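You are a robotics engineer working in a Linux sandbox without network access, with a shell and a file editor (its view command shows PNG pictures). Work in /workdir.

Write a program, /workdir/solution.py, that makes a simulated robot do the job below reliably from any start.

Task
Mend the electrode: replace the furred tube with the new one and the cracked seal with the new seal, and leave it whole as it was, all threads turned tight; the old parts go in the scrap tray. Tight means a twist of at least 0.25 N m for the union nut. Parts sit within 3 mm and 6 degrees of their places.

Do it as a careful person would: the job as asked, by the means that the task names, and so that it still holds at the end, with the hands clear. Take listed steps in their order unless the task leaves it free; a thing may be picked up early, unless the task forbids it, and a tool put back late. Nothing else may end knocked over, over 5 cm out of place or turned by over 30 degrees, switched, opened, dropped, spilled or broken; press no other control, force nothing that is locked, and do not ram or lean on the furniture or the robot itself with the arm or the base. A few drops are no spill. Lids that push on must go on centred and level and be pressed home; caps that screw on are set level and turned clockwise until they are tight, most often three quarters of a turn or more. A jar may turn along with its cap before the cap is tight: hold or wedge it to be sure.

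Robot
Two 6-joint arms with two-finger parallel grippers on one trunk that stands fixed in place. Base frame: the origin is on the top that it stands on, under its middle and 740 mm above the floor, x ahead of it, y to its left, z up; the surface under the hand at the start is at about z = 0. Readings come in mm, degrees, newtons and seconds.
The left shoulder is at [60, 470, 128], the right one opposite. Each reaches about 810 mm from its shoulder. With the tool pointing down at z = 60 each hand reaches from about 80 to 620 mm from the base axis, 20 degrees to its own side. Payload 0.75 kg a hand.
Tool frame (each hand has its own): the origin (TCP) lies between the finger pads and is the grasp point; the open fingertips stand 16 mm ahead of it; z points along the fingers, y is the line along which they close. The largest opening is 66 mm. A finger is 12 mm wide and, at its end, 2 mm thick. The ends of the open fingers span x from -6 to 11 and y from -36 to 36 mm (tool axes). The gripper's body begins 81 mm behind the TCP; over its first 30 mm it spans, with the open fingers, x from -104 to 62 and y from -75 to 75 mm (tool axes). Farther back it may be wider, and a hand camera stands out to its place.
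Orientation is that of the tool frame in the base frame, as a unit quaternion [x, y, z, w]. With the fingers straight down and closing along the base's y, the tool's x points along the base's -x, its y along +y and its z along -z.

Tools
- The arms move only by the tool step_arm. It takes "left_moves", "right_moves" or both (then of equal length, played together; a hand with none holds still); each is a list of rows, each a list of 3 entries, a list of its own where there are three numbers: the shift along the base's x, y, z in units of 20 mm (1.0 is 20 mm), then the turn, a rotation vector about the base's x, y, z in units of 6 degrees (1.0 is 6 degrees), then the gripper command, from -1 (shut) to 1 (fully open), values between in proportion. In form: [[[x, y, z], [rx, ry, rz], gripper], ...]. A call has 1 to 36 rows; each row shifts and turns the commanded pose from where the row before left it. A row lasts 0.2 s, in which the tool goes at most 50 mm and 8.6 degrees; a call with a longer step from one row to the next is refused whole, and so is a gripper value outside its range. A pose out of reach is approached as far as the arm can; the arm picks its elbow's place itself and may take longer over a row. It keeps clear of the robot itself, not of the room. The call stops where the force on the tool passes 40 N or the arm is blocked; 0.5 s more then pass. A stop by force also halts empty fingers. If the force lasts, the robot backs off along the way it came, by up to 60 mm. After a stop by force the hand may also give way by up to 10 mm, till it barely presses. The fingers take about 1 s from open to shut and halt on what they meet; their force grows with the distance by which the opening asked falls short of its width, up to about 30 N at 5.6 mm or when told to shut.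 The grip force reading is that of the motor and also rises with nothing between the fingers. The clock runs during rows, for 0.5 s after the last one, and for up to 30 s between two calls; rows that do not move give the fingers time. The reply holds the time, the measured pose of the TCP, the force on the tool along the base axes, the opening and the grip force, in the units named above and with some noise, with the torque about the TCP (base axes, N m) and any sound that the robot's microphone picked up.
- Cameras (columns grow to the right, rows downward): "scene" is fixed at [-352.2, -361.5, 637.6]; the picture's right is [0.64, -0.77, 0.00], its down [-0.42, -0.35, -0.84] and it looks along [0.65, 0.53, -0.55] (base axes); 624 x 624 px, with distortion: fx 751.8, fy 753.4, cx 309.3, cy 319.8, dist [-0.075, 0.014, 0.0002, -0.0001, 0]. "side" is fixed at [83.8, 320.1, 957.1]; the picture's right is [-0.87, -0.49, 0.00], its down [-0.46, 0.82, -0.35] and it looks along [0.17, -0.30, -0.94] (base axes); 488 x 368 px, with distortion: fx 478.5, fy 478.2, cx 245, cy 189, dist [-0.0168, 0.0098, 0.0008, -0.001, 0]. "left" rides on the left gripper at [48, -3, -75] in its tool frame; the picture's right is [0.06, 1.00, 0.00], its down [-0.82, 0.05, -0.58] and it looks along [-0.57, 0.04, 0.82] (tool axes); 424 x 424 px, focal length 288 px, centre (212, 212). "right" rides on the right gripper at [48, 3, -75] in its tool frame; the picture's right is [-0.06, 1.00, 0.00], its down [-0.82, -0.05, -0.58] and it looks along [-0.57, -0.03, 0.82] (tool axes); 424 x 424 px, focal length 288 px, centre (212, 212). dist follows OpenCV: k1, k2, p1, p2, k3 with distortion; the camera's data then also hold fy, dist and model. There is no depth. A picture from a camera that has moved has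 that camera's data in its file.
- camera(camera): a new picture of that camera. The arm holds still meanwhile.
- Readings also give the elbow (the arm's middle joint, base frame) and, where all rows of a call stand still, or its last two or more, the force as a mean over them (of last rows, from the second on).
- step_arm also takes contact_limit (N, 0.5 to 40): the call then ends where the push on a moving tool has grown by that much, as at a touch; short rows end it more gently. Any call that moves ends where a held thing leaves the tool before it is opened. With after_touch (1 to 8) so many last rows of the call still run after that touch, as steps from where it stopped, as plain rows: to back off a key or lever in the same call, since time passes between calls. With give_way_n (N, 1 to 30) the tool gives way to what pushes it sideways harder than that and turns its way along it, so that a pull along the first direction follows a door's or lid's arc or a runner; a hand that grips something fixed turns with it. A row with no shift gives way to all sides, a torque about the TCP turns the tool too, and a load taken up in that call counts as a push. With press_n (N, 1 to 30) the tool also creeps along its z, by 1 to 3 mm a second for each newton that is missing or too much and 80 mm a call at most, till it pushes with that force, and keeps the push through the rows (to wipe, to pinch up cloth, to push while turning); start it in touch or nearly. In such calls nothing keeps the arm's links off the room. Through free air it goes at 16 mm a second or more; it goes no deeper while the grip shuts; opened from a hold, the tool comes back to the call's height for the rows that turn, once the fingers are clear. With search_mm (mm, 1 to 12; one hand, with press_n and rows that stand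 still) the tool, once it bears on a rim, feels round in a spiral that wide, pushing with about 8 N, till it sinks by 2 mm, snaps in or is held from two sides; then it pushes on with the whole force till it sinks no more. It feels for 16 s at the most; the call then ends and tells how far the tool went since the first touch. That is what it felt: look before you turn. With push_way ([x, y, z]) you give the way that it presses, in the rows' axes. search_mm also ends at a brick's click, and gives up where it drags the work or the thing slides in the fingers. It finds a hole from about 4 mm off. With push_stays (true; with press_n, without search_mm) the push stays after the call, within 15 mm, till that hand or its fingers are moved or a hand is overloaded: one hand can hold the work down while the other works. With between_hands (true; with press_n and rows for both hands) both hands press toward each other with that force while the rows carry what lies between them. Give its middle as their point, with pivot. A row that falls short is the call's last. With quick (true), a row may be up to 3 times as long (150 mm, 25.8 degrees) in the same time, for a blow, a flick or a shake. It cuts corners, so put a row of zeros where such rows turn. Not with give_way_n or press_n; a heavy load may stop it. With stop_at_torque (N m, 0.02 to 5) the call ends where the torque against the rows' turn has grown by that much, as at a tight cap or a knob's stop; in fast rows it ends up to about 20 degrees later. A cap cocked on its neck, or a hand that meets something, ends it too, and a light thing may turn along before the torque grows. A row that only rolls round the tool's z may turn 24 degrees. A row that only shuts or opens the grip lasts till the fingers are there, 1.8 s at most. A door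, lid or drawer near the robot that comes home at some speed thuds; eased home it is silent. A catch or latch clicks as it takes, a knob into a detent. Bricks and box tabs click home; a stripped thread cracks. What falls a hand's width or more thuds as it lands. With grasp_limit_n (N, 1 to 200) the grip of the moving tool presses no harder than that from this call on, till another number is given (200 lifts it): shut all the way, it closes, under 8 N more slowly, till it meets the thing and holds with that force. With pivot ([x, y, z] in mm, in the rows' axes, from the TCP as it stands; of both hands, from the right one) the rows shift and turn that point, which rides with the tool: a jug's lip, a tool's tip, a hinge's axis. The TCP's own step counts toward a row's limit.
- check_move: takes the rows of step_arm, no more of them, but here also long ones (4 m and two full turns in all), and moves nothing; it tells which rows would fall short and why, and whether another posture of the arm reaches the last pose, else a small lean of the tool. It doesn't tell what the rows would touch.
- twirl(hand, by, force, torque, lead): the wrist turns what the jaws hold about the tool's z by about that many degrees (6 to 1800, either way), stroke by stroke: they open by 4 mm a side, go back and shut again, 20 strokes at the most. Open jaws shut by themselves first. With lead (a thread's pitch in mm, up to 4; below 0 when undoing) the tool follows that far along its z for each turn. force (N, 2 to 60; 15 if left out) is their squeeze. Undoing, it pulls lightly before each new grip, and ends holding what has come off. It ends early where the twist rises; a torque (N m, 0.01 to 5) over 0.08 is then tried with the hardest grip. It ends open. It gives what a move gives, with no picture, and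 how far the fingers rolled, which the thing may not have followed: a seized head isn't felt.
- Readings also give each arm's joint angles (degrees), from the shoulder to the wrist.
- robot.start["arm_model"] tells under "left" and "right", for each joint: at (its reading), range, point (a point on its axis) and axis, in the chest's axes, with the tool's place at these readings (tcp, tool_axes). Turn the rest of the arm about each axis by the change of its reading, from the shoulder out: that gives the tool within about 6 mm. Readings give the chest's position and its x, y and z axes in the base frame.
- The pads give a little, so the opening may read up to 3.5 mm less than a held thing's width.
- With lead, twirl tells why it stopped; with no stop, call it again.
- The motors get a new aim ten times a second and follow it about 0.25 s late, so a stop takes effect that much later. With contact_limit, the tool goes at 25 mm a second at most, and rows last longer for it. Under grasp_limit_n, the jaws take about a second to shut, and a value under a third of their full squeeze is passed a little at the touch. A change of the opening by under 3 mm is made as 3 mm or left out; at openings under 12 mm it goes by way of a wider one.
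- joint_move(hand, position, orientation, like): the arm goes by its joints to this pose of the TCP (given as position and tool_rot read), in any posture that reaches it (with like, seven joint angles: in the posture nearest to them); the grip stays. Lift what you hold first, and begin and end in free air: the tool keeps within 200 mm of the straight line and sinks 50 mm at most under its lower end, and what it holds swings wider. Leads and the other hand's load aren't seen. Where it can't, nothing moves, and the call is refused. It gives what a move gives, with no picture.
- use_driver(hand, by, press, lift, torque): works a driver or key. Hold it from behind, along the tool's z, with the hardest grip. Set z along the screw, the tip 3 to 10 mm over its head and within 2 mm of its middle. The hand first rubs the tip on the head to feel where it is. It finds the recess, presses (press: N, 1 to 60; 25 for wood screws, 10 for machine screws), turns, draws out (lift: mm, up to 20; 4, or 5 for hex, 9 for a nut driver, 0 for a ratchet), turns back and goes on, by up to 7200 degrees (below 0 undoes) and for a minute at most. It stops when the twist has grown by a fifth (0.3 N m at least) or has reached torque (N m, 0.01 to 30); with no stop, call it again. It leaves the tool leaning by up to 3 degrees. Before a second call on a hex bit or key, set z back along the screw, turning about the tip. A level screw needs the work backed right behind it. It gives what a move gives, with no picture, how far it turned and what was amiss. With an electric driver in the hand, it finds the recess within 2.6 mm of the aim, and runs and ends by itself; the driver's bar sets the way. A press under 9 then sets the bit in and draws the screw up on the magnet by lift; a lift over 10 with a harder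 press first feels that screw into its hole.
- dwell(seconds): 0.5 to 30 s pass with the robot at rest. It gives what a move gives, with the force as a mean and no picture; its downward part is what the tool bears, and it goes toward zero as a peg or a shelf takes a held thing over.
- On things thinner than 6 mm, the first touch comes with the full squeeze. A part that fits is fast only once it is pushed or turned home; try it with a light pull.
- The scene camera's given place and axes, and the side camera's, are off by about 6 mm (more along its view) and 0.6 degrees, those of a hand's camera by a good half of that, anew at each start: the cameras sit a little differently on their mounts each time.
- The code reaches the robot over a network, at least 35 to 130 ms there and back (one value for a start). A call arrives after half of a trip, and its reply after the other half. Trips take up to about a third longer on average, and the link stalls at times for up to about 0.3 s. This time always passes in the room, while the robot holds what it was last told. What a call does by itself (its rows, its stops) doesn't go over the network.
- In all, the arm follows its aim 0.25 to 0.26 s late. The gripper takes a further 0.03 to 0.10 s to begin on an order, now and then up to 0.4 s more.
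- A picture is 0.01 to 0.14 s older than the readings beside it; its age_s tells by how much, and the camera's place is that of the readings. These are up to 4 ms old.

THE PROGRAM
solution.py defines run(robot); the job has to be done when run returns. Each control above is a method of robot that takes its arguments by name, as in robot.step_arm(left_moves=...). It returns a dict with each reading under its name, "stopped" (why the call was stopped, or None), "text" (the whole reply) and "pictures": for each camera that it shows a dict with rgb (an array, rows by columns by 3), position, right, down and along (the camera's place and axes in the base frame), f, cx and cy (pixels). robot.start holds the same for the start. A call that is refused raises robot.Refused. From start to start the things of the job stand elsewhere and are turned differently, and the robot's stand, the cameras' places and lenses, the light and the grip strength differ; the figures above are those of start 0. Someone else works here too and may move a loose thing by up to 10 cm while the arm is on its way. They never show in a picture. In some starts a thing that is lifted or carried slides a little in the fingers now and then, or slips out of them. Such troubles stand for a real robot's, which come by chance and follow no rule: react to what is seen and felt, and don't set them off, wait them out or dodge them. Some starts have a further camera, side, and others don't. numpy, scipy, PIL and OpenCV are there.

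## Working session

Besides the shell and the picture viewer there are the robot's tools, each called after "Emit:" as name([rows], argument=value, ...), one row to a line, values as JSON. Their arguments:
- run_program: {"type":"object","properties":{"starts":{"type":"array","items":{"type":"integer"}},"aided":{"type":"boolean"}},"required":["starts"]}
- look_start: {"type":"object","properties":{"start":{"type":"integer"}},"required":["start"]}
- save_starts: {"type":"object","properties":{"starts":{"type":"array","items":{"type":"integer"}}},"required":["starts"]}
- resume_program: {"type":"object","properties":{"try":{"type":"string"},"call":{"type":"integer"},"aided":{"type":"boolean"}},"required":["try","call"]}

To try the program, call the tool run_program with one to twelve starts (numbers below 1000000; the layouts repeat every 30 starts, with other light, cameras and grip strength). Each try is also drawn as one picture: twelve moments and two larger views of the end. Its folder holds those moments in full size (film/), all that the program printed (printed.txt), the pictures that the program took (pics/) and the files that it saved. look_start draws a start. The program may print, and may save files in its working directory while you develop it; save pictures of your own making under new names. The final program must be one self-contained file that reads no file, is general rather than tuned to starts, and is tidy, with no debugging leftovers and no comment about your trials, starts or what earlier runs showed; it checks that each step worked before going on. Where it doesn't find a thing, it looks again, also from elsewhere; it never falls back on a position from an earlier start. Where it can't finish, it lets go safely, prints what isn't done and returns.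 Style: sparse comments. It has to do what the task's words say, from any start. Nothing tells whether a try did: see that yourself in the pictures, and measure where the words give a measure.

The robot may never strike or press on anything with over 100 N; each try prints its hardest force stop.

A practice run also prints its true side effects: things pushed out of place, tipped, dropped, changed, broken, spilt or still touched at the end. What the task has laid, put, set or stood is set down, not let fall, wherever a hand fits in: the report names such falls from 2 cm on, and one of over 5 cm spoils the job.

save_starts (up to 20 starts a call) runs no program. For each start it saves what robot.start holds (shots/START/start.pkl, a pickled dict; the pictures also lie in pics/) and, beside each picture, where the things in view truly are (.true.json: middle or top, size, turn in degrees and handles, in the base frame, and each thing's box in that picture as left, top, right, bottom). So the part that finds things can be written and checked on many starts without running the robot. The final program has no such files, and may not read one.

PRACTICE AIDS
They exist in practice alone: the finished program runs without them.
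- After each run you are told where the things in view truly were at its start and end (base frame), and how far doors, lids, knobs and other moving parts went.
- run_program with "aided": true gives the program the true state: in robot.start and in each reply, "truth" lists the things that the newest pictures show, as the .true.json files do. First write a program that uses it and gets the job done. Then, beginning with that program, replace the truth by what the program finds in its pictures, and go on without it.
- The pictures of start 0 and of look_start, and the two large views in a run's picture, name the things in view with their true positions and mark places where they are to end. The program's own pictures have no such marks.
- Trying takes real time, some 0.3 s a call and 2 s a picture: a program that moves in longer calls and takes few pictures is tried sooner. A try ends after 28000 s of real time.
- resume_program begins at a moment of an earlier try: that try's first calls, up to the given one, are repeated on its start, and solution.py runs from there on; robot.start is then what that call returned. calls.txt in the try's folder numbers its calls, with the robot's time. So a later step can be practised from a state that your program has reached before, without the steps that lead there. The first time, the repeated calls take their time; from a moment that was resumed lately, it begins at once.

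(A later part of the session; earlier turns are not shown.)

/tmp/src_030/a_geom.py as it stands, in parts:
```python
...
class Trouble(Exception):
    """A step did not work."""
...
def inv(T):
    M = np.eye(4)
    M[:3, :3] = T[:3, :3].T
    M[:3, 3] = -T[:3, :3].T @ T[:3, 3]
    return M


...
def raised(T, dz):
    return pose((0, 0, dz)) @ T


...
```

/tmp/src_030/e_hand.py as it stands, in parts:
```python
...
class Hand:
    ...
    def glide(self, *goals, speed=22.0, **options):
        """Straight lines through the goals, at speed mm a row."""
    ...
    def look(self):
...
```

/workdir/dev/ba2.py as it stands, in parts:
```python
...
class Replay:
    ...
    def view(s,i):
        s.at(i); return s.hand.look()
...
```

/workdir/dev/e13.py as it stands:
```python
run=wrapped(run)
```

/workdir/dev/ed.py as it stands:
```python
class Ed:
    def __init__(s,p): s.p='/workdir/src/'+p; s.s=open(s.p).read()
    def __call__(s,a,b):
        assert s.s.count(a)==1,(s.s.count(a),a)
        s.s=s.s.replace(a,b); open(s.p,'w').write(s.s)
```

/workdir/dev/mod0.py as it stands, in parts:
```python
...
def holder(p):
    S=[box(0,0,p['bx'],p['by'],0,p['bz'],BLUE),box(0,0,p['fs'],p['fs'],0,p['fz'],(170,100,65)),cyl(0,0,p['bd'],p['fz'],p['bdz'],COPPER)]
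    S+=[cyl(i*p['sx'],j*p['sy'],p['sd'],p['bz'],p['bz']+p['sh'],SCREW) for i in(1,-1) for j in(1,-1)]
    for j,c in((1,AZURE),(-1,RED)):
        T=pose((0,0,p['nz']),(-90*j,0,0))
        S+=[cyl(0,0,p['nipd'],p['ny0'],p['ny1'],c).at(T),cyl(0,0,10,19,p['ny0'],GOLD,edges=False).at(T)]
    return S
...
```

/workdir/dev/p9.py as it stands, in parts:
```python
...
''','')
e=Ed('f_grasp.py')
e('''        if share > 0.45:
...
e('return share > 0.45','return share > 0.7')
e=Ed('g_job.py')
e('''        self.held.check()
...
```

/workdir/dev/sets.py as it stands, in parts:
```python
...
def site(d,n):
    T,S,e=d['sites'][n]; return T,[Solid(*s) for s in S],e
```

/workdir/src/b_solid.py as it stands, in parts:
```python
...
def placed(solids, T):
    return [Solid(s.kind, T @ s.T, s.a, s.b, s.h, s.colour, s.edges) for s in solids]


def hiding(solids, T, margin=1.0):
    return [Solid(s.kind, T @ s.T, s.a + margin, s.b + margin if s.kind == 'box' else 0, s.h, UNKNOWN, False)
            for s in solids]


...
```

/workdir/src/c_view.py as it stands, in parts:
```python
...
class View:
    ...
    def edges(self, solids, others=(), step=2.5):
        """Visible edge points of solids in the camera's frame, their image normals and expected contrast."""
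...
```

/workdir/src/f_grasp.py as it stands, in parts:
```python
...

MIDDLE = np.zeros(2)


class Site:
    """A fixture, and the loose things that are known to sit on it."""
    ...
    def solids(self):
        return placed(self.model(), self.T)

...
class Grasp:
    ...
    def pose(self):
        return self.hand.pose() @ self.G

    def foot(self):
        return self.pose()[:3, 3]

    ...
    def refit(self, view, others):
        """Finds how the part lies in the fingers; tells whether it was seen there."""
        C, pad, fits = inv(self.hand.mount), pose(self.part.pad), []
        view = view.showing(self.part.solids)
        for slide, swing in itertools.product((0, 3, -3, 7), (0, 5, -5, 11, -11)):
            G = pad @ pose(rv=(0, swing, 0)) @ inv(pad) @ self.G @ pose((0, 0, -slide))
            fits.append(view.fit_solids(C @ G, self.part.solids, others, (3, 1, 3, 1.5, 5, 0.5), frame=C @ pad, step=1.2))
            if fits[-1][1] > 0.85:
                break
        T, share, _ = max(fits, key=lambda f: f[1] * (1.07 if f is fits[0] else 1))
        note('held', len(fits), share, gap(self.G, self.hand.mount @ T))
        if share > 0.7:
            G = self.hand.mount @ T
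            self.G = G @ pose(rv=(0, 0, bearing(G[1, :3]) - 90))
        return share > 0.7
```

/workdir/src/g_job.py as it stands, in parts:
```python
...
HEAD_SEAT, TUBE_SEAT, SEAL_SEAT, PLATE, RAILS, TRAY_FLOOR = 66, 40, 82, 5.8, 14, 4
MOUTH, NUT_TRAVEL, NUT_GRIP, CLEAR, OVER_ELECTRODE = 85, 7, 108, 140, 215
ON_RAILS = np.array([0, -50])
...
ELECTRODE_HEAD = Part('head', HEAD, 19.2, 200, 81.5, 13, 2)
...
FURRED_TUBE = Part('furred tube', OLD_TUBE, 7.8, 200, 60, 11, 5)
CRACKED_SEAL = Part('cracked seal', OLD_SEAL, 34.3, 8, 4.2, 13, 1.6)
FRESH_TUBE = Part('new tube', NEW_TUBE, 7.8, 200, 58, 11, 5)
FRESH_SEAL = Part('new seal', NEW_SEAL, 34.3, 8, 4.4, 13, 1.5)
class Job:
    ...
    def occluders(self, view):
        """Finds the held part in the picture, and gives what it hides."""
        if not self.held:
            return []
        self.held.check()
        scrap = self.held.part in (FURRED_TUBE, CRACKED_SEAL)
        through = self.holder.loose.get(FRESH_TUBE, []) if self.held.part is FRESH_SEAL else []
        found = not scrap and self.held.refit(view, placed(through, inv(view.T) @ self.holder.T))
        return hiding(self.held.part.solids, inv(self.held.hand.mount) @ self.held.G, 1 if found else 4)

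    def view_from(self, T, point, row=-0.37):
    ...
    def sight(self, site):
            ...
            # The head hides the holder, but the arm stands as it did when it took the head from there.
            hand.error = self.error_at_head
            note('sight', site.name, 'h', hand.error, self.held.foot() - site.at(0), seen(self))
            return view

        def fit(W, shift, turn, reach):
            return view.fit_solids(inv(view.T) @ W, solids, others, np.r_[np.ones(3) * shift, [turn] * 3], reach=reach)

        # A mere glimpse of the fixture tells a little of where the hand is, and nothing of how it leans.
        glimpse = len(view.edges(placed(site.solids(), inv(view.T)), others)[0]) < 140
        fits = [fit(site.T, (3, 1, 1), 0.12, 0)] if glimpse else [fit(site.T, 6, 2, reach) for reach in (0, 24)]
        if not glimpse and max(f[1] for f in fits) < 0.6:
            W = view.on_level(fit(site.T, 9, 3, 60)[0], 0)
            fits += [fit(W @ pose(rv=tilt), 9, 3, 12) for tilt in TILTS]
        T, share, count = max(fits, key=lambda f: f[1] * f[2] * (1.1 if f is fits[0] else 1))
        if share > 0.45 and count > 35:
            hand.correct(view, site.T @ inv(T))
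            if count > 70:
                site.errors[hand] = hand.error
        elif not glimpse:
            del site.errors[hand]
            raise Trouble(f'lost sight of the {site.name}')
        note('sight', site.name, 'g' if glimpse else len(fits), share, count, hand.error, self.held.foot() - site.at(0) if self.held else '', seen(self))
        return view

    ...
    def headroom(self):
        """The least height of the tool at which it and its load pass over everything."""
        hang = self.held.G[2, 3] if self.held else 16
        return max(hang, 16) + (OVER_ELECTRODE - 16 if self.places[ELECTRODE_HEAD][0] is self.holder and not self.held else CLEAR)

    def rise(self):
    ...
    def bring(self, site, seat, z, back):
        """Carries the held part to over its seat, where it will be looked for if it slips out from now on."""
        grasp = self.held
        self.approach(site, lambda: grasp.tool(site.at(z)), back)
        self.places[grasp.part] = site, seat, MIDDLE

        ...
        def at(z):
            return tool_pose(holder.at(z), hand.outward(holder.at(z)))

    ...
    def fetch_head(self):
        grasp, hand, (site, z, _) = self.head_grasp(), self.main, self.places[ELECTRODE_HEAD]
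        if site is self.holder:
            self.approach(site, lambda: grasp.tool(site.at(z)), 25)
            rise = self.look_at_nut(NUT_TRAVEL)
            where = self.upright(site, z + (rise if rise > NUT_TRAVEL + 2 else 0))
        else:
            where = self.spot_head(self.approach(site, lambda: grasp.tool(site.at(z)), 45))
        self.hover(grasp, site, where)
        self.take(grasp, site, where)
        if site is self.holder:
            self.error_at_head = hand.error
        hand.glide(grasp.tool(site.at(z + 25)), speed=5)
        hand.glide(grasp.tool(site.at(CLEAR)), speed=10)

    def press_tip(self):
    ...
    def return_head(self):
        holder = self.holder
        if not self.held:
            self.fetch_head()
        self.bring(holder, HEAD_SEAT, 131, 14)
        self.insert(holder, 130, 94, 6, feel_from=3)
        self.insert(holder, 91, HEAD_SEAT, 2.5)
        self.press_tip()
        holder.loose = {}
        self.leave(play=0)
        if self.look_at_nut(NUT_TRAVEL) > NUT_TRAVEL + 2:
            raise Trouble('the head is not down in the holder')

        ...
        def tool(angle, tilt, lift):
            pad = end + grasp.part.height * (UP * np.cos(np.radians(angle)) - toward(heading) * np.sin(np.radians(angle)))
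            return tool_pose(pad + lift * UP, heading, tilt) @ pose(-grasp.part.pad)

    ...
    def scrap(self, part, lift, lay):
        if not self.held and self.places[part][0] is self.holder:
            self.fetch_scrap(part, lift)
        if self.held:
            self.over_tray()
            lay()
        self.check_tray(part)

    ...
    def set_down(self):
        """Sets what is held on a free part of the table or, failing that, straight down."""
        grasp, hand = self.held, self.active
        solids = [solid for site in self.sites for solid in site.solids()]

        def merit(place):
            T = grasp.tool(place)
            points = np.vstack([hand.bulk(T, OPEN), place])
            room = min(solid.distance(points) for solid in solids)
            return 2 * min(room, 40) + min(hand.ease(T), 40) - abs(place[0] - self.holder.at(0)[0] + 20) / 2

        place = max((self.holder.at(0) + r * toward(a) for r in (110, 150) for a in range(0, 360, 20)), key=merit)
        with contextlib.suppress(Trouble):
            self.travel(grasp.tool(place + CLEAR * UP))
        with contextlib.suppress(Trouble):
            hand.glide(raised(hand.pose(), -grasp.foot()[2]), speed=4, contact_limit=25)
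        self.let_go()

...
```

View /workdir/v/m.png

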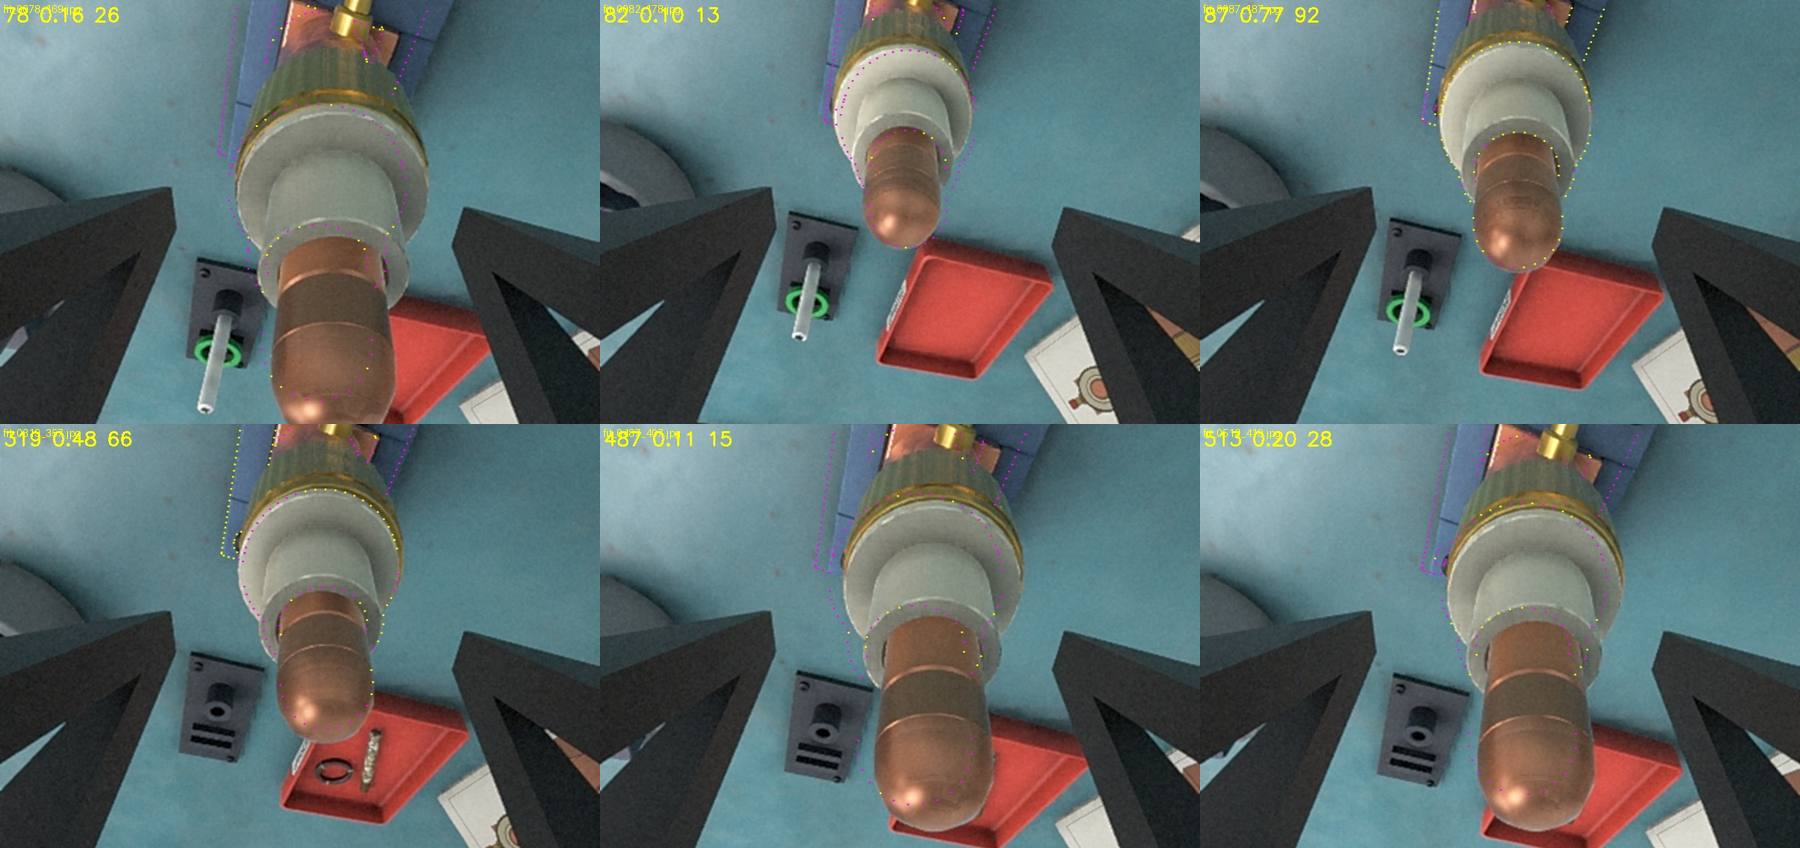

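```bash
cd /workdir/dev; cat > p10.py <<'EOF'
from ed import Ed
e=Ed('f_grasp.py')
e('"""Finds how the part lies in the fingers; tells whether it was seen there."""','"""Finds how the part lies in the fingers; gives the share of its edges that were seen there."""')
e('(0, 3, -3, 7), (0, 5, -5, 11, -11)','(0, 3, -3, 7, 12, 17), (0, 5, -5, 11, -11)')
e('return share > 0.7','return share')
e('if share > 0.7:','if share > SURE:')
e('MIDDLE = np.zeros(2)\n','MIDDLE = np.zeros(2)\n# The share of a model\'s edges that has to show for a fit to be trusted.\nSURE = 0.7\n')
e=Ed('g_job.py')
e('''        scrap = self.held.part in (FURRED_TUBE, CRACKED_SEAL)
        through = self.holder.loose.get(FRESH_TUBE, []) if self.held.part is FRESH_SEAL else []
        found = not scrap and self.held.refit(view, placed(through, inv(view.T) @ self.holder.T))
        return hiding(self.held.part.solids, inv(self.held.hand.mount) @ self.held.G, 1 if found else 4)
''','''        part, share = self.held.part, 0
        if part not in (FURRED_TUBE, CRACKED_SEAL):
            through = self.holder.loose.get(FRESH_TUBE, []) if part is FRESH_SEAL else []
            share = self.held.refit(view, placed(through, inv(view.T) @ self.holder.T))
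        if part is ELECTRODE_HEAD and share < 0.4:
            raise Trouble('the head is not seen in the fingers')
        return hiding(part.solids, inv(self.held.hand.mount) @ self.held.G, 1 if share > SURE else 4)
''')
e('''        # A mere glimpse of the fixture tells a little of where the hand is, and nothing of how it leans.
        glimpse = len(view.edges(placed(site.solids(), inv(view.T)), others)[0]) < 140
        fits = [fit(site.T, (3, 1, 1), 0.12, 0)] if glimpse else [fit(site.T, 6, 2, reach) for reach in (0, 24)]
        if not glimpse and max(f[1] for f in fits) < 0.6:
''','''        glimpse = len(view.edges(placed(site.solids(), inv(view.T)), others)[0]) < 140
        fits = [fit(site.T, 6, 2, reach) for reach in (0, 24)]
        if glimpse:
            # A mere glimpse of the fixture tells a little of where the hand is, and less of how it leans.
            narrow = fit(site.T, (3, 1, 1), 0.12, 0)
            fits = [narrow] + [f for f in fits if narrow[1] < SURE < f[1] and f[2] > 70]
        elif max(f[1] for f in fits) < 0.6:
''')
e('''        hang = self.held.G[2, 3] if self.held else 16
        return max(hang, 16) + (OVER_ELECTRODE - 16 if self.places[ELECTRODE_HEAD][0] is self.holder and not self.held else CLEAR)
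''','''        if self.held:
            return max(self.held.G[2, 3], 16) + (HEAD_CLEAR if self.held.part is ELECTRODE_HEAD else CLEAR)
        return OVER_ELECTRODE if self.places[ELECTRODE_HEAD][0] is self.holder else CLEAR + 16
''')
e('MOUTH, NUT_TRAVEL, NUT_GRIP, CLEAR, OVER_ELECTRODE = 85, 7, 108, 140, 215','MOUTH, NUT_TRAVEL, NUT_GRIP, CLEAR, HEAD_CLEAR, OVER_ELECTRODE = 85, 7, 108, 140, 158, 215')
e('''        hand.glide(grasp.tool(site.at(CLEAR)), speed=10)
''','''        hand.glide(grasp.tool(site.at(CLEAR)), grasp.tool(site.at(HEAD_CLEAR)), speed=10)
        self.occluders(hand.look())
''')
e('self.bring(holder, HEAD_SEAT, 131, 14)','self.bring(holder, HEAD_SEAT, HEAD_CLEAR, 0)')
e('''            hand.glide(raised(hand.pose(), -grasp.foot()[2]), speed=4, contact_limit=25)
''','''            hand.glide(raised(hand.pose(), 18 - hand.pose()[2, 3]), speed=4, contact_limit=25)
''')
EOF
python p10.py; cd ..; ./mk.sh dev/e13.py; for r in 033_start134 031_start138 028_start101 028_start104; do grep -E "held [0-9]+ " runs/$r/notes.txt | head -2; done
```

```text
74 held 5 0.86 [-26.39, -1.0, 5.56, 0.79, -18.56, -0.08]
76 held 5 0.82 [0.71, -0.16, 0.59, 0.23, 0.86, -0.0]
80 held 3 0.85 [-23.36, 1.36, 6.71, -0.76, -15.64, 0.04]
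82 held 1 0.87 [0.26, -0.06, -0.04, 0.07, 0.2, -0.0]
73 held 1 0.97 [-3.98, 0.16, 0.29, -0.0, -2.46, 0.0]
75 held 1 0.98 [0.03, 0.02, 0.01, -0.03, 0.04, 0.0]
65 held 3 0.89 [-22.94, -0.23, 5.8, 0.38, -16.19, -0.02]
67 held 1 0.89 [0.2, 0.02, -0.14, -0.02, 0.07, 0.0]
```

Emit:
run_program(starts=[164,170,173,174,175,176,177,178,179,180,194,140], aided=true)

```text
start 164: the program ran to its end; ended at 450 s after 356 calls; force stops 0; side effects: none; picture: runs/036_start164/film.png
truly, at the start (base frame, mm): new tube middle [240.0, -162.0, 49.0], turned -90.0 degrees; new seal middle [242.0, -209.0, 17.0], turned -93.0 degrees; electrode shank middle [260.0, 0.0, 113.0], turned -90.0 degrees; spatter guard middle [260.0, 0.0, 122.0], turned -90.0 degrees; union nut middle [260.0, 0.0, 91.0], turned -90.0 degrees; electrode tip middle [260.0, 0.0, 162.0], turned -90.0 degrees; scrap tray top [370.0, -200.0, 4.0], turned -90.0 degrees; electrode holder middle [260.0, 0.0, 43.0], turned -90.0 degrees; scrap tray middle [370.0, -200.0, 13.0], turned -90.0 degrees; leaflet middle [593.0, -52.0, 133.0], turned -105.0 degrees
truly, at the end (base frame, mm): new tube middle [260.0, 0.0, 83.0], turned -83.0 degrees; new seal middle [261.0, 1.0, 85.0], turned -66.0 degrees; electrode shank middle [260.0, 1.0, 113.0], turned -89.0 degrees; spatter guard middle [261.0, 0.0, 121.0], turned -137.0 degrees; union nut middle [260.0, 0.0, 90.0], turned -135.0 degrees; electrode tip middle [260.0, 1.0, 162.0], turned -89.0 degrees; furred tube middle [356.0, -196.0, 9.0], turned -19.0 degrees; cracked seal middle [384.0, -219.0, 7.0], turned -73.0 degrees; scrap tray top [372.0, -196.0, 4.0], turned -90.0 degrees; scrap tray middle [372.0, -196.0, 13.0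], turned -90.0 degrees; electrode holder middle [260.0, 0.0, 43.0], turned -90.0 degrees
The electrode is mended.

start 170: the program ran to its end; ended at 506 s after 375 calls; force stops 0; side effects: none; picture: runs/036_start170/film.png
truly, at the start (base frame, mm): new tube middle [140.0, -12.0, 49.0], turned -90.0 degrees; new seal middle [140.0, -62.0, 17.0], turned -90.0 degrees; electrode shank middle [160.0, 150.0, 113.0], turned -90.0 degrees; spatter guard middle [160.0, 150.0, 122.0], turned -90.0 degrees; union nut middle [160.0, 150.0, 91.0], turned -90.0 degrees; electrode tip middle [160.0, 150.0, 162.0], turned -90.0 degrees; scrap tray top [270.0, -50.0, 4.0], turned -90.0 degrees; electrode holder middle [160.0, 150.0, 43.0], turned -90.0 degrees; leaflet middle [502.0, 93.0, 133.0], turned -101.0 degrees
truly, at the end (base frame, mm): new tube middle [160.0, 150.0, 83.0], turned -90.0 degrees; new seal middle [160.0, 150.0, 85.0], turned -90.0 degrees; electrode shank middle [160.0, 149.0, 113.0], turned -85.0 degrees; spatter guard middle [160.0, 150.0, 121.0], turned -133.0 degrees; union nut middle [160.0, 150.0, 90.0], turned -132.0 degrees; electrode tip middle [160.0, 149.0, 162.0], turned -85.0 degrees; furred tube middle [274.0, -50.0, 9.0], turned -162.0 degrees; cracked seal middle [249.0, -91.0, 7.0], turned -98.0 degrees; scrap tray top [270.0, -53.0, 4.0], turned -91.0 degrees; electrode holder middle [160.0, 150.0, 43.0], turned -91.0 degrees; leaflet middle [502.0, 93.0, 133.0], turned -101.0 degrees; scrap tray middle [270.0, -53.0, 13.0], turned -91.0 degrees
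The electrode is mended.

start 173: the program ran to its end; ended at 434 s after 330 calls; force stops 0; side effects: none; picture: runs/036_start173/film.png
truly, at the start (base frame, mm): new tube middle [140.0, -112.0, 49.0], turned -90.0 degrees; new seal middle [140.0, -162.0, 17.0], turned -90.0 degrees; electrode shank middle [160.0, 50.0, 113.0], turned -90.0 degrees; spatter guard middle [160.0, 50.0, 122.0], turned -90.0 degrees; union nut middle [160.0, 50.0, 91.0], turned -90.0 degrees; electrode tip middle [160.0, 50.0, 162.0], turned -90.0 degrees; scrap tray top [270.0, -150.0, 4.0], turned -90.0 degrees; leaflet middle [391.0, 204.0, 133.0], turned -100.0 degrees; electrode holder middle [160.0, 50.0, 43.0], turned -90.0 degrees; scrap tray middle [270.0, -150.0, 13.0], turned -90.0 degrees
truly, at the end (base frame, mm): new tube middle [160.0, 50.0, 83.0], turned -88.0 degrees; new seal middle [160.0, 51.0, 85.0], turned -88.0 degrees; electrode shank middle [160.0, 50.0, 113.0], turned -89.0 degrees; spatter guard middle [160.0, 50.0, 121.0], turned -137.0 degrees; union nut middle [160.0, 50.0, 90.0], turned -137.0 degrees; electrode tip middle [160.0, 50.0, 162.0], turned -89.0 degrees; furred tube middle [261.0, -158.0, 9.0], turned -20.0 degrees; cracked seal middle [299.0, -160.0, 7.0], turned -72.0 degrees; scrap tray top [276.0, -143.0, 4.0], turned -90.0 degrees; leaflet middle [391.0, 204.0, 133.0], turned -100.0 degrees; scrap tray middle [276.0, -143.0, 13.0], turned -90.0 degrees; electrode holder middle [160.0, 50.0, 43.0], turned -90.0 degrees
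The electrode is mended.

start 174: the program ran to its end; ended at 412 s after 319 calls; force stops 0; side effects: none; picture: runs/036_start174/film.png
truly, at the start (base frame, mm): new tube middle [140.0, -162.0, 49.0], turned -90.0 degrees; new seal middle [140.0, -212.0, 17.0], turned -90.0 degrees; electrode shank middle [160.0, 0.0, 113.0], turned -90.0 degrees; spatter guard middle [160.0, 0.0, 122.0], turned -90.0 degrees; union nut middle [160.0, 0.0, 91.0], turned -90.0 degrees; electrode tip middle [160.0, 0.0, 162.0], turned -90.0 degrees; scrap tray top [152.0, -301.0, 4.0], turned 180.0 degrees; scrap tray middle [152.0, -301.0, 13.0], turned 180.0 degrees
truly, at the end (base frame, mm): new tube middle [160.0, 0.0, 83.0], turned -87.0 degrees; new seal middle [159.0, 0.0, 85.0], turned -87.0 degrees; electrode shank middle [160.0, 0.0, 113.0], turned -90.0 degrees; spatter guard middle [160.0, 0.0, 121.0], turned -137.0 degrees; union nut middle [160.0, 0.0, 90.0], turned -138.0 degrees; electrode tip middle [160.0, 0.0, 162.0], turned -90.0 degrees; furred tube middle [144.0, -281.0, 9.0], turned -102.0 degrees; cracked seal middle [188.0, -320.0, 7.0], turned -74.0 degrees; scrap tray top [155.0, -301.0, 4.0], turned 180.0 degrees; scrap tray middle [155.0, -301.0, 13.0], turned 180.0 degrees; leaflet middle [494.0, 56.0, 133.0], turned -88.0 degrees; electrode holder middle [160.0, 0.0, 43.0], turned -90.0 degrees
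The electrode is mended.

start 175: the program ran to its end; ended at 434 s after 321 calls; force stops 0; side effects: none; picture: runs/036_start175/film.png
truly, at the start (base frame, mm): new tube middle [140.0, -112.0, 49.0], turned -90.0 degrees; new seal middle [140.0, -162.0, 17.0], turned -90.0 degrees; electrode shank middle [160.0, 50.0, 113.0], turned -90.0 degrees; spatter guard middle [160.0, 50.0, 122.0], turned -90.0 degrees; union nut middle [160.0, 50.0, 91.0], turned -90.0 degrees; electrode tip middle [160.0, 50.0, 162.0], turned -90.0 degrees; scrap tray top [270.0, -150.0, 4.0], turned -90.0 degrees; leaflet middle [427.0, 207.0, 133.0], turned -78.0 degrees; electrode holder middle [160.0, 50.0, 43.0], turned -90.0 degrees; scrap tray middle [270.0, -150.0, 13.0], turned -90.0 degrees
truly, at the end (base frame, mm): new tube middle [160.0, 50.0, 83.0], turned -88.0 degrees; new seal middle [159.0, 51.0, 85.0], turned -101.0 degrees; electrode shank middle [160.0, 50.0, 113.0], turned -88.0 degrees; spatter guard middle [160.0, 50.0, 121.0], turned -132.0 degrees; union nut middle [160.0, 50.0, 90.0], turned -132.0 degrees; electrode tip middle [160.0, 50.0, 162.0], turned -88.0 degrees; furred tube middle [258.0, -154.0, 9.0], turned -21.0 degrees; cracked seal middle [287.0, -182.0, 7.0], turned -73.0 degrees; scrap tray top [275.0, -142.0, 4.0], turned -90.0 degrees; leaflet middle [427.0, 207.0, 133.0], turned -78.0 degrees; scrap tray middle [275.0, -142.0, 13.0], turned -90.0 degrees; electrode holder middle [160.0, 50.0, 43.0], turned -90.0 degrees
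The electrode is mended.

start 176: the program ran to its end; ended at 428 s after 336 calls; force stops 0; side effects: none; picture: runs/036_start176/film.png
truly, at the start (base frame, mm): new tube middle [190.0, -62.0, 49.0], turned -90.0 degrees; new seal middle [190.0, -112.0, 17.0], turned -90.0 degrees; electrode shank middle [210.0, 100.0, 113.0], turned -90.0 degrees; spatter guard middle [210.0, 100.0, 122.0], turned -90.0 degrees; union nut middle [210.0, 100.0, 91.0], turned -90.0 degrees; electrode tip middle [210.0, 100.0, 162.0], turned -90.0 degrees; scrap tray top [320.0, -100.0, 4.0], turned -90.0 degrees; electrode holder middle [210.0, 100.0, 43.0], turned -90.0 degrees; scrap tray middle [320.0, -100.0, 13.0], turned -90.0 degrees; leaflet middle [560.0, 16.0, 133.0], turned -84.0 degrees
truly, at the end (base frame, mm): new tube middle [210.0, 99.0, 83.0], turned -83.0 degrees; new seal middle [210.0, 99.0, 85.0], turned -58.0 degrees; electrode shank middle [210.0, 100.0, 113.0], turned -90.0 degrees; spatter guard middle [210.0, 100.0, 121.0], turned -137.0 degrees; union nut middle [210.0, 100.0, 90.0], turned -135.0 degrees; electrode tip middle [210.0, 100.0, 162.0], turned -90.0 degrees; furred tube middle [300.0, -101.0, 9.0], turned -20.0 degrees; cracked seal middle [337.0, -110.0, 7.0], turned -96.0 degrees; scrap tray top [322.0, -99.0, 4.0], turned -90.0 degrees; electrode holder middle [210.0, 100.0, 43.0], turned -90.0 degrees; scrap tray middle [322.0, -99.0, 13.0], turned -90.0 degrees
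The electrode is mended.

start 177: the program ran to its end; ended at 464 s after 338 calls; force stops 0; side effects: none; picture: runs/036_start177/film.png
truly, at the start (base frame, mm): new tube middle [190.0, -62.0, 49.0], turned -90.0 degrees; new seal middle [190.0, -112.0, 17.0], turned -90.0 degrees; electrode shank middle [210.0, 100.0, 113.0], turned -90.0 degrees; spatter guard middle [210.0, 100.0, 122.0], turned -90.0 degrees; union nut middle [210.0, 100.0, 91.0], turned -90.0 degrees; electrode tip middle [210.0, 100.0, 162.0], turned -90.0 degrees; scrap tray top [320.0, -100.0, 4.0], turned -90.0 degrees; scrap tray middle [320.0, -100.0, 13.0], turned -90.0 degrees; electrode holder middle [210.0, 100.0, 43.0], turned -90.0 degrees; leaflet middle [512.0, 258.0, 133.0], turned -78.0 degrees
truly, at the end (base frame, mm): new tube middle [210.0, 100.0, 83.0], turned -82.0 degrees; new seal middle [210.0, 100.0, 85.0], turned -41.0 degrees; electrode shank middle [210.0, 100.0, 113.0], turned -90.0 degrees; spatter guard middle [210.0, 100.0, 121.0], turned -135.0 degrees; union nut middle [210.0, 100.0, 90.0], turned -136.0 degrees; electrode tip middle [210.0, 100.0, 162.0], turned -90.0 degrees; furred tube middle [301.0, -94.0, 9.0], turned -17.0 degrees; cracked seal middle [340.0, -109.0, 7.0], turned -159.0 degrees; scrap tray top [322.0, -95.0, 4.0], turned -90.0 degrees; leaflet middle [512.0, 258.0, 133.0], turned -78.0 degrees; electrode holder middle [210.0, 100.0, 43.0], turned -91.0 degrees; scrap tray middle [322.0, -95.0, 13.0], turned -90.0 degrees
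The electrode is mended.

start 178: the program ran to its end; ended at 462 s after 340 calls; force stops 0; side effects: none; picture: runs/036_start178/film.png
truly, at the start (base frame, mm): new tube middle [240.0, -112.0, 49.0], turned -90.0 degrees; new seal middle [240.0, -162.0, 17.0], turned -90.0 degrees; electrode shank middle [260.0, 50.0, 113.0], turned -90.0 degrees; spatter guard middle [260.0, 50.0, 122.0], turned -90.0 degrees; union nut middle [260.0, 50.0, 91.0], turned -90.0 degrees; electrode tip middle [260.0, 50.0, 162.0], turned -90.0 degrees; scrap tray top [370.0, -150.0, 4.0], turned -90.0 degrees; electrode holder middle [260.0, 50.0, 43.0], turned -90.0 degrees; scrap tray middle [370.0, -150.0, 13.0], turned -90.0 degrees; leaflet middle [517.0, 192.0, 133.0], turned -83.0 degrees
truly, at the end (base frame, mm): new tube middle [260.0, 50.0, 83.0], turned -86.0 degrees; new seal middle [260.0, 50.0, 85.0], turned -80.0 degrees; electrode shank middle [260.0, 50.0, 113.0], turned -91.0 degrees; spatter guard middle [261.0, 51.0, 121.0], turned -134.0 degrees; union nut middle [260.0, 50.0, 90.0], turned -135.0 degrees; electrode tip middle [260.0, 50.0, 162.0], turned -91.0 degrees; furred tube middle [357.0, -161.0, 9.0], turned 155.0 degrees; cracked seal middle [391.0, -178.0, 7.0], turned -71.0 degrees; scrap tray top [372.0, -145.0, 4.0], turned -90.0 degrees; leaflet middle [517.0, 192.0, 133.0], turned -83.0 degrees; scrap tray middle [372.0, -145.0, 13.0], turned -90.0 degrees; electrode holder middle [260.0, 50.0, 43.0], turned -90.0 degrees
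The electrode is mended.

start 179: the program ran to its end; ended at 416 s after 328 calls; force stops 0; side effects: none; picture: runs/036_start179/film.png
truly, at the start (base frame, mm): new tube middle [190.0, -112.0, 49.0], turned -90.0 degrees; new seal middle [187.0, -161.0, 17.0], turned -87.0 degrees; electrode shank middle [210.0, 50.0, 113.0], turned -90.0 degrees; spatter guard middle [210.0, 50.0, 122.0], turned -90.0 degrees; union nut middle [210.0, 50.0, 91.0], turned -90.0 degrees; electrode tip middle [210.0, 50.0, 162.0], turned -90.0 degrees; scrap tray top [320.0, -150.0, 4.0], turned -90.0 degrees; electrode holder middle [210.0, 50.0, 43.0], turned -90.0 degrees; leaflet middle [481.0, 159.0, 133.0], turned -93.0 degrees; scrap tray middle [320.0, -150.0, 13.0], turned -90.0 degrees
truly, at the end (base frame, mm): new tube middle [210.0, 50.0, 83.0], turned -88.0 degrees; new seal middle [210.0, 49.0, 85.0], turned -67.0 degrees; electrode shank middle [210.0, 50.0, 113.0], turned -90.0 degrees; spatter guard middle [210.0, 50.0, 121.0], turned -133.0 degrees; union nut middle [210.0, 50.0, 90.0], turned -134.0 degrees; electrode tip middle [210.0, 50.0, 162.0], turned -90.0 degrees; furred tube middle [307.0, -157.0, 9.0], turned -23.0 degrees; cracked seal middle [335.0, -186.0, 7.0], turned -75.0 degrees; scrap tray top [323.0, -145.0, 4.0], turned -90.0 degrees; leaflet middle [481.0, 159.0, 133.0], turned -93.0 degrees; scrap tray middle [323.0, -145.0, 13.0], turned -90.0 degrees; electrode holder middle [210.0, 50.0, 43.0], turned -91.0 degrees
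The electrode is mended.

start 180: the program ran to its end; ended at 488 s after 380 calls; force stops 0; side effects: none; picture: runs/036_start180/film.png
truly, at the start (base frame, mm): new tube middle [190.0, -62.0, 49.0], turned -90.0 degrees; new seal middle [190.0, -112.0, 17.0], turned -90.0 degrees; electrode shank middle [210.0, 100.0, 113.0], turned -90.0 degrees; spatter guard middle [210.0, 100.0, 122.0], turned -90.0 degrees; union nut middle [210.0, 100.0, 91.0], turned -90.0 degrees; electrode tip middle [210.0, 100.0, 162.0], turned -90.0 degrees; scrap tray top [320.0, -100.0, 4.0], turned -90.0 degrees; electrode holder middle [210.0, 100.0, 43.0], turned -90.0 degrees; scrap tray middle [320.0, -100.0, 13.0], turned -90.0 degrees; leaflet middle [540.0, 79.0, 133.0], turned -103.0 degrees
truly, at the end (base frame, mm): new tube middle [210.0, 100.0, 83.0], turned -83.0 degrees; new seal middle [210.0, 100.0, 85.0], turned -68.0 degrees; electrode shank middle [210.0, 100.0, 113.0], turned -90.0 degrees; spatter guard middle [210.0, 100.0, 121.0], turned -134.0 degrees; union nut middle [210.0, 100.0, 90.0], turned -134.0 degrees; electrode tip middle [210.0, 100.0, 162.0], turned -90.0 degrees; furred tube middle [337.0, -101.0, 9.0], turned 22.0 degrees; cracked seal middle [303.0, -104.0, 7.0], turned -101.0 degrees; scrap tray top [321.0, -105.0, 4.0], turned -90.0 degrees; electrode holder middle [210.0, 100.0, 43.0], turned -90.0 degrees; scrap tray middle [321.0, -105.0, 13.0], turned -90.0 degrees; leaflet middle [540.0, 79.0, 133.0], turned -103.0 degrees
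The electrode is mended.

start 194: the program ran to its end; ended at 433 s after 324 calls; force stops 0; side effects: none; picture: runs/036_start194/film.png
truly, at the start (base frame, mm): new tube middle [240.0, -162.0, 49.0], turned -90.0 degrees; new seal middle [242.0, -209.0, 17.0], turned -93.0 degrees; electrode shank middle [260.0, 0.0, 113.0], turned -90.0 degrees; spatter guard middle [260.0, 0.0, 122.0], turned -90.0 degrees; union nut middle [260.0, 0.0, 91.0], turned -90.0 degrees; electrode tip middle [260.0, 0.0, 162.0], turned -90.0 degrees; scrap tray top [370.0, -200.0, 4.0], turned -90.0 degrees; electrode holder middle [260.0, 0.0, 43.0], turned -90.0 degrees; scrap tray middle [370.0, -200.0, 13.0], turned -90.0 degrees; leaflet middle [593.0, -52.0, 133.0], turned -105.0 degrees
truly, at the end (base frame, mm): new tube middle [260.0, 0.0, 83.0], turned -84.0 degrees; new seal middle [260.0, 1.0, 85.0], turned -68.0 degrees; electrode shank middle [260.0, 0.0, 113.0], turned -91.0 degrees; spatter guard middle [260.0, 0.0, 121.0], turned -138.0 degrees; union nut middle [260.0, 0.0, 90.0], turned -136.0 degrees; electrode tip middle [260.0, 0.0, 162.0], turned -91.0 degrees; furred tube middle [355.0, -194.0, 9.0], turned -19.0 degrees; cracked seal middle [385.0, -218.0, 7.0], turned -73.0 degrees; scrap tray top [375.0, -196.0, 4.0], turned -90.0 degrees; scrap tray middle [375.0, -196.0, 13.0], turned -90.0 degrees; electrode holder middle [260.0, 0.0, 43.0], turned -90.0 degrees
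The electrode is mended.

start 140: the program ran to its end; ended at 455 s after 351 calls; force stops 0; side effects: none; picture: runs/036_start140/film.png
truly, at the start (base frame, mm): new tube middle [140.0, -12.0, 49.0], turned -90.0 degrees; new seal middle [140.0, -62.0, 17.0], turned -90.0 degrees; electrode shank middle [160.0, 150.0, 113.0], turned -90.0 degrees; spatter guard middle [160.0, 150.0, 122.0], turned -90.0 degrees; union nut middle [160.0, 150.0, 91.0], turned -90.0 degrees; electrode tip middle [160.0, 150.0, 162.0], turned -90.0 degrees; scrap tray top [270.0, -50.0, 4.0], turned -90.0 degrees; electrode holder middle [160.0, 150.0, 43.0], turned -90.0 degrees; leaflet middle [502.0, 93.0, 133.0], turned -101.0 degrees
truly, at the end (base frame, mm): new tube middle [160.0, 149.0, 83.0], turned -89.0 degrees; new seal middle [160.0, 149.0, 85.0], turned -91.0 degrees; electrode shank middle [160.0, 150.0, 113.0], turned -92.0 degrees; spatter guard middle [160.0, 150.0, 121.0], turned 172.0 degrees; union nut middle [160.0, 150.0, 90.0], turned 171.0 degrees; electrode tip middle [160.0, 150.0, 162.0], turned -92.0 degrees; furred tube middle [282.0, -60.0, 8.0], turned -170.0 degrees; cracked seal middle [257.0, -93.0, 7.0], turned -98.0 degrees; scrap tray top [271.0, -55.0, 4.0], turned -90.0 degrees; electrode holder middle [160.0, 150.0, 43.0], turned -90.0 degrees; leaflet middle [502.0, 93.0, 133.0], turned -101.0 degrees; scrap tray middle [271.0, -55.0, 13.0], turned -90.0 degrees
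The electrode is mended.
```

```bash
cd /workdir; for f in runs/036_start*/notes.txt; do awk -v f=$f '/=====/{s=$3} /AGAIN|SEARCH|RETRY|HEARD|pushed/{ print substr(f,6,12), s, substr($0,1,170)}' $f; done; sed -n '/park_head/,/scrap_tube/p' runs/036_start164/notes.txt | cut -c1-140 | head -24; cat final.sh
```

```text
036_start140 return_head 256 AGAIN
036_start140 return_head 264 AGAIN
036_start170 park_head 104 SEARCH [-3.22, -0.07, 4.3] ['the left tool went since the first touch: [-3.7, -1.1, -20.7]', 'stopped in row 3 (left hand): it sank and bears again, or is held from t
036_start170 return_head 282 AGAIN
036_start177 fit_seal 236 pushed -80.78 [1.52, -2.22, 6.44, 0.19, -0.27, -0.36] [2.5, 26.3, 0.7]
036_start180 fit_seal 235 pushed -70.62 [-3.63, 0.55, 2.34, -0.51, 0.3, -0.11] [9.4, -15.1, -1.3]
63 ===== park_head 102.3
67 sight holder 2 0.83 137.62 [3.24, -1.27, 1.55, -2.1, 1.52, 0.59]  tube[240, -162, 49] t0 seal[242, -209, 17] t0 nut[260, 0, 98] t0
70 sight holder 2 0.88 158.46 [3.06, -1.1, 0.35, -2.04, 1.59, 0.55]  tube[240, -162, 49] t0 seal[242, -209, 17] t0 nut[260, 0, 98] t0
70 spot union nut 0.66 95.04 [-0.04, -0.03, 72.53] 0.05 tube[240, -162, 49] t0 seal[242, -209, 17] t0 nut[260, 0, 98] t0
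70 nut 6.53 nut[260, 0, 98] t0
72 sight holder 2 0.87 135.19 [3.48, -0.95, 0.89, -2.14, 1.48, 0.68]  tube[240, -162, 49] t0 seal[242, -209, 17] t0 nut[260, 0, 98] t0
77 took head 19.6 9.5 [-0.4, -0.42, -0.67, -0.53, -0.14, -0.04] tube[240, -162, 49] t0 seal[242, -209, 17] t0 nut[260, 0, 98] t0
81 held 1 0.9 [-1.44, -0.87, 0.57, 0.44, -0.16, -0.01]
85 held 1 0.9 [-0.16, 0.11, 0.43, -0.15, -0.12, 0.01]
85 sight rest 2 0.96 237.97 [3.14, 0.3, 1.51, -2.98, 0.11, 1.23] [-7.06, 6.29, 54.01] shank[343, 238, 101] t1
87 held 1 0.93 [0.12, -0.04, -0.08, 0.04, 0.14, -0.0]
87 sight rest 2 0.97 243.89 [3.69, 0.48, 1.91, -2.81, 0.19, 1.36] [-0.76, 0.97, 29.95] shank[350, 232, 76] t1
92 held 1 0.94 [0.05, -0.03, -0.05, 0.04, 0.05, -0.0]
92 sight rest 2 0.98 244.77 [3.61, 0.32, 1.64, -2.79, 0.18, 1.34] [-0.5, -0.41, 29.0] shank[350, 231, 76] t1
93 lower [-1.28, 1.14, 21.11] 0.76 [10.4, -9.4, -3.2] shank[349, 233, 68] t0
94 lower [-0.28, 0.85, 13.31] 0.75 [1.5, -0.7, 1.4] shank[350, 232, 60] t1
95 lower [0.26, -0.43, 6.71] 0.69 [2.0, -0.5, 4.2] shank[351, 232, 53] t1
96 lower [2.54, -2.71, 6.25] 0.35 [6.0, -5.9, 6.7] shank[351, 231, 53] t2
101 sight rest 2 0.97 256.92 [3.38, 0.49, 2.24, -2.87, 0.22, 1.18]  tube[240, -162, 49] t0 seal[242, -209, 17] t0 nut[351, 232, 31] t0
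101 spot head 0.96 125.0 [-0.08, -0.04, 6.43] 0.8 tube[240, -162, 49] t0 seal[242, -209, 17] t0 nut[351, 232, 31] t0
101 ===== scrap_tube 142.1
#!/bin/bash
cd /workdir; cat src/[a-h]_*.py | grep -v '^ *note(' > solution.py; python -m pyflakes solution.py 2>/dev/null; python -c "import ast;ast.parse(open('solution.py').read())"; grep -n -E 'note\(|seen\(|extra\(' solution.py; wc -l solution.py
```

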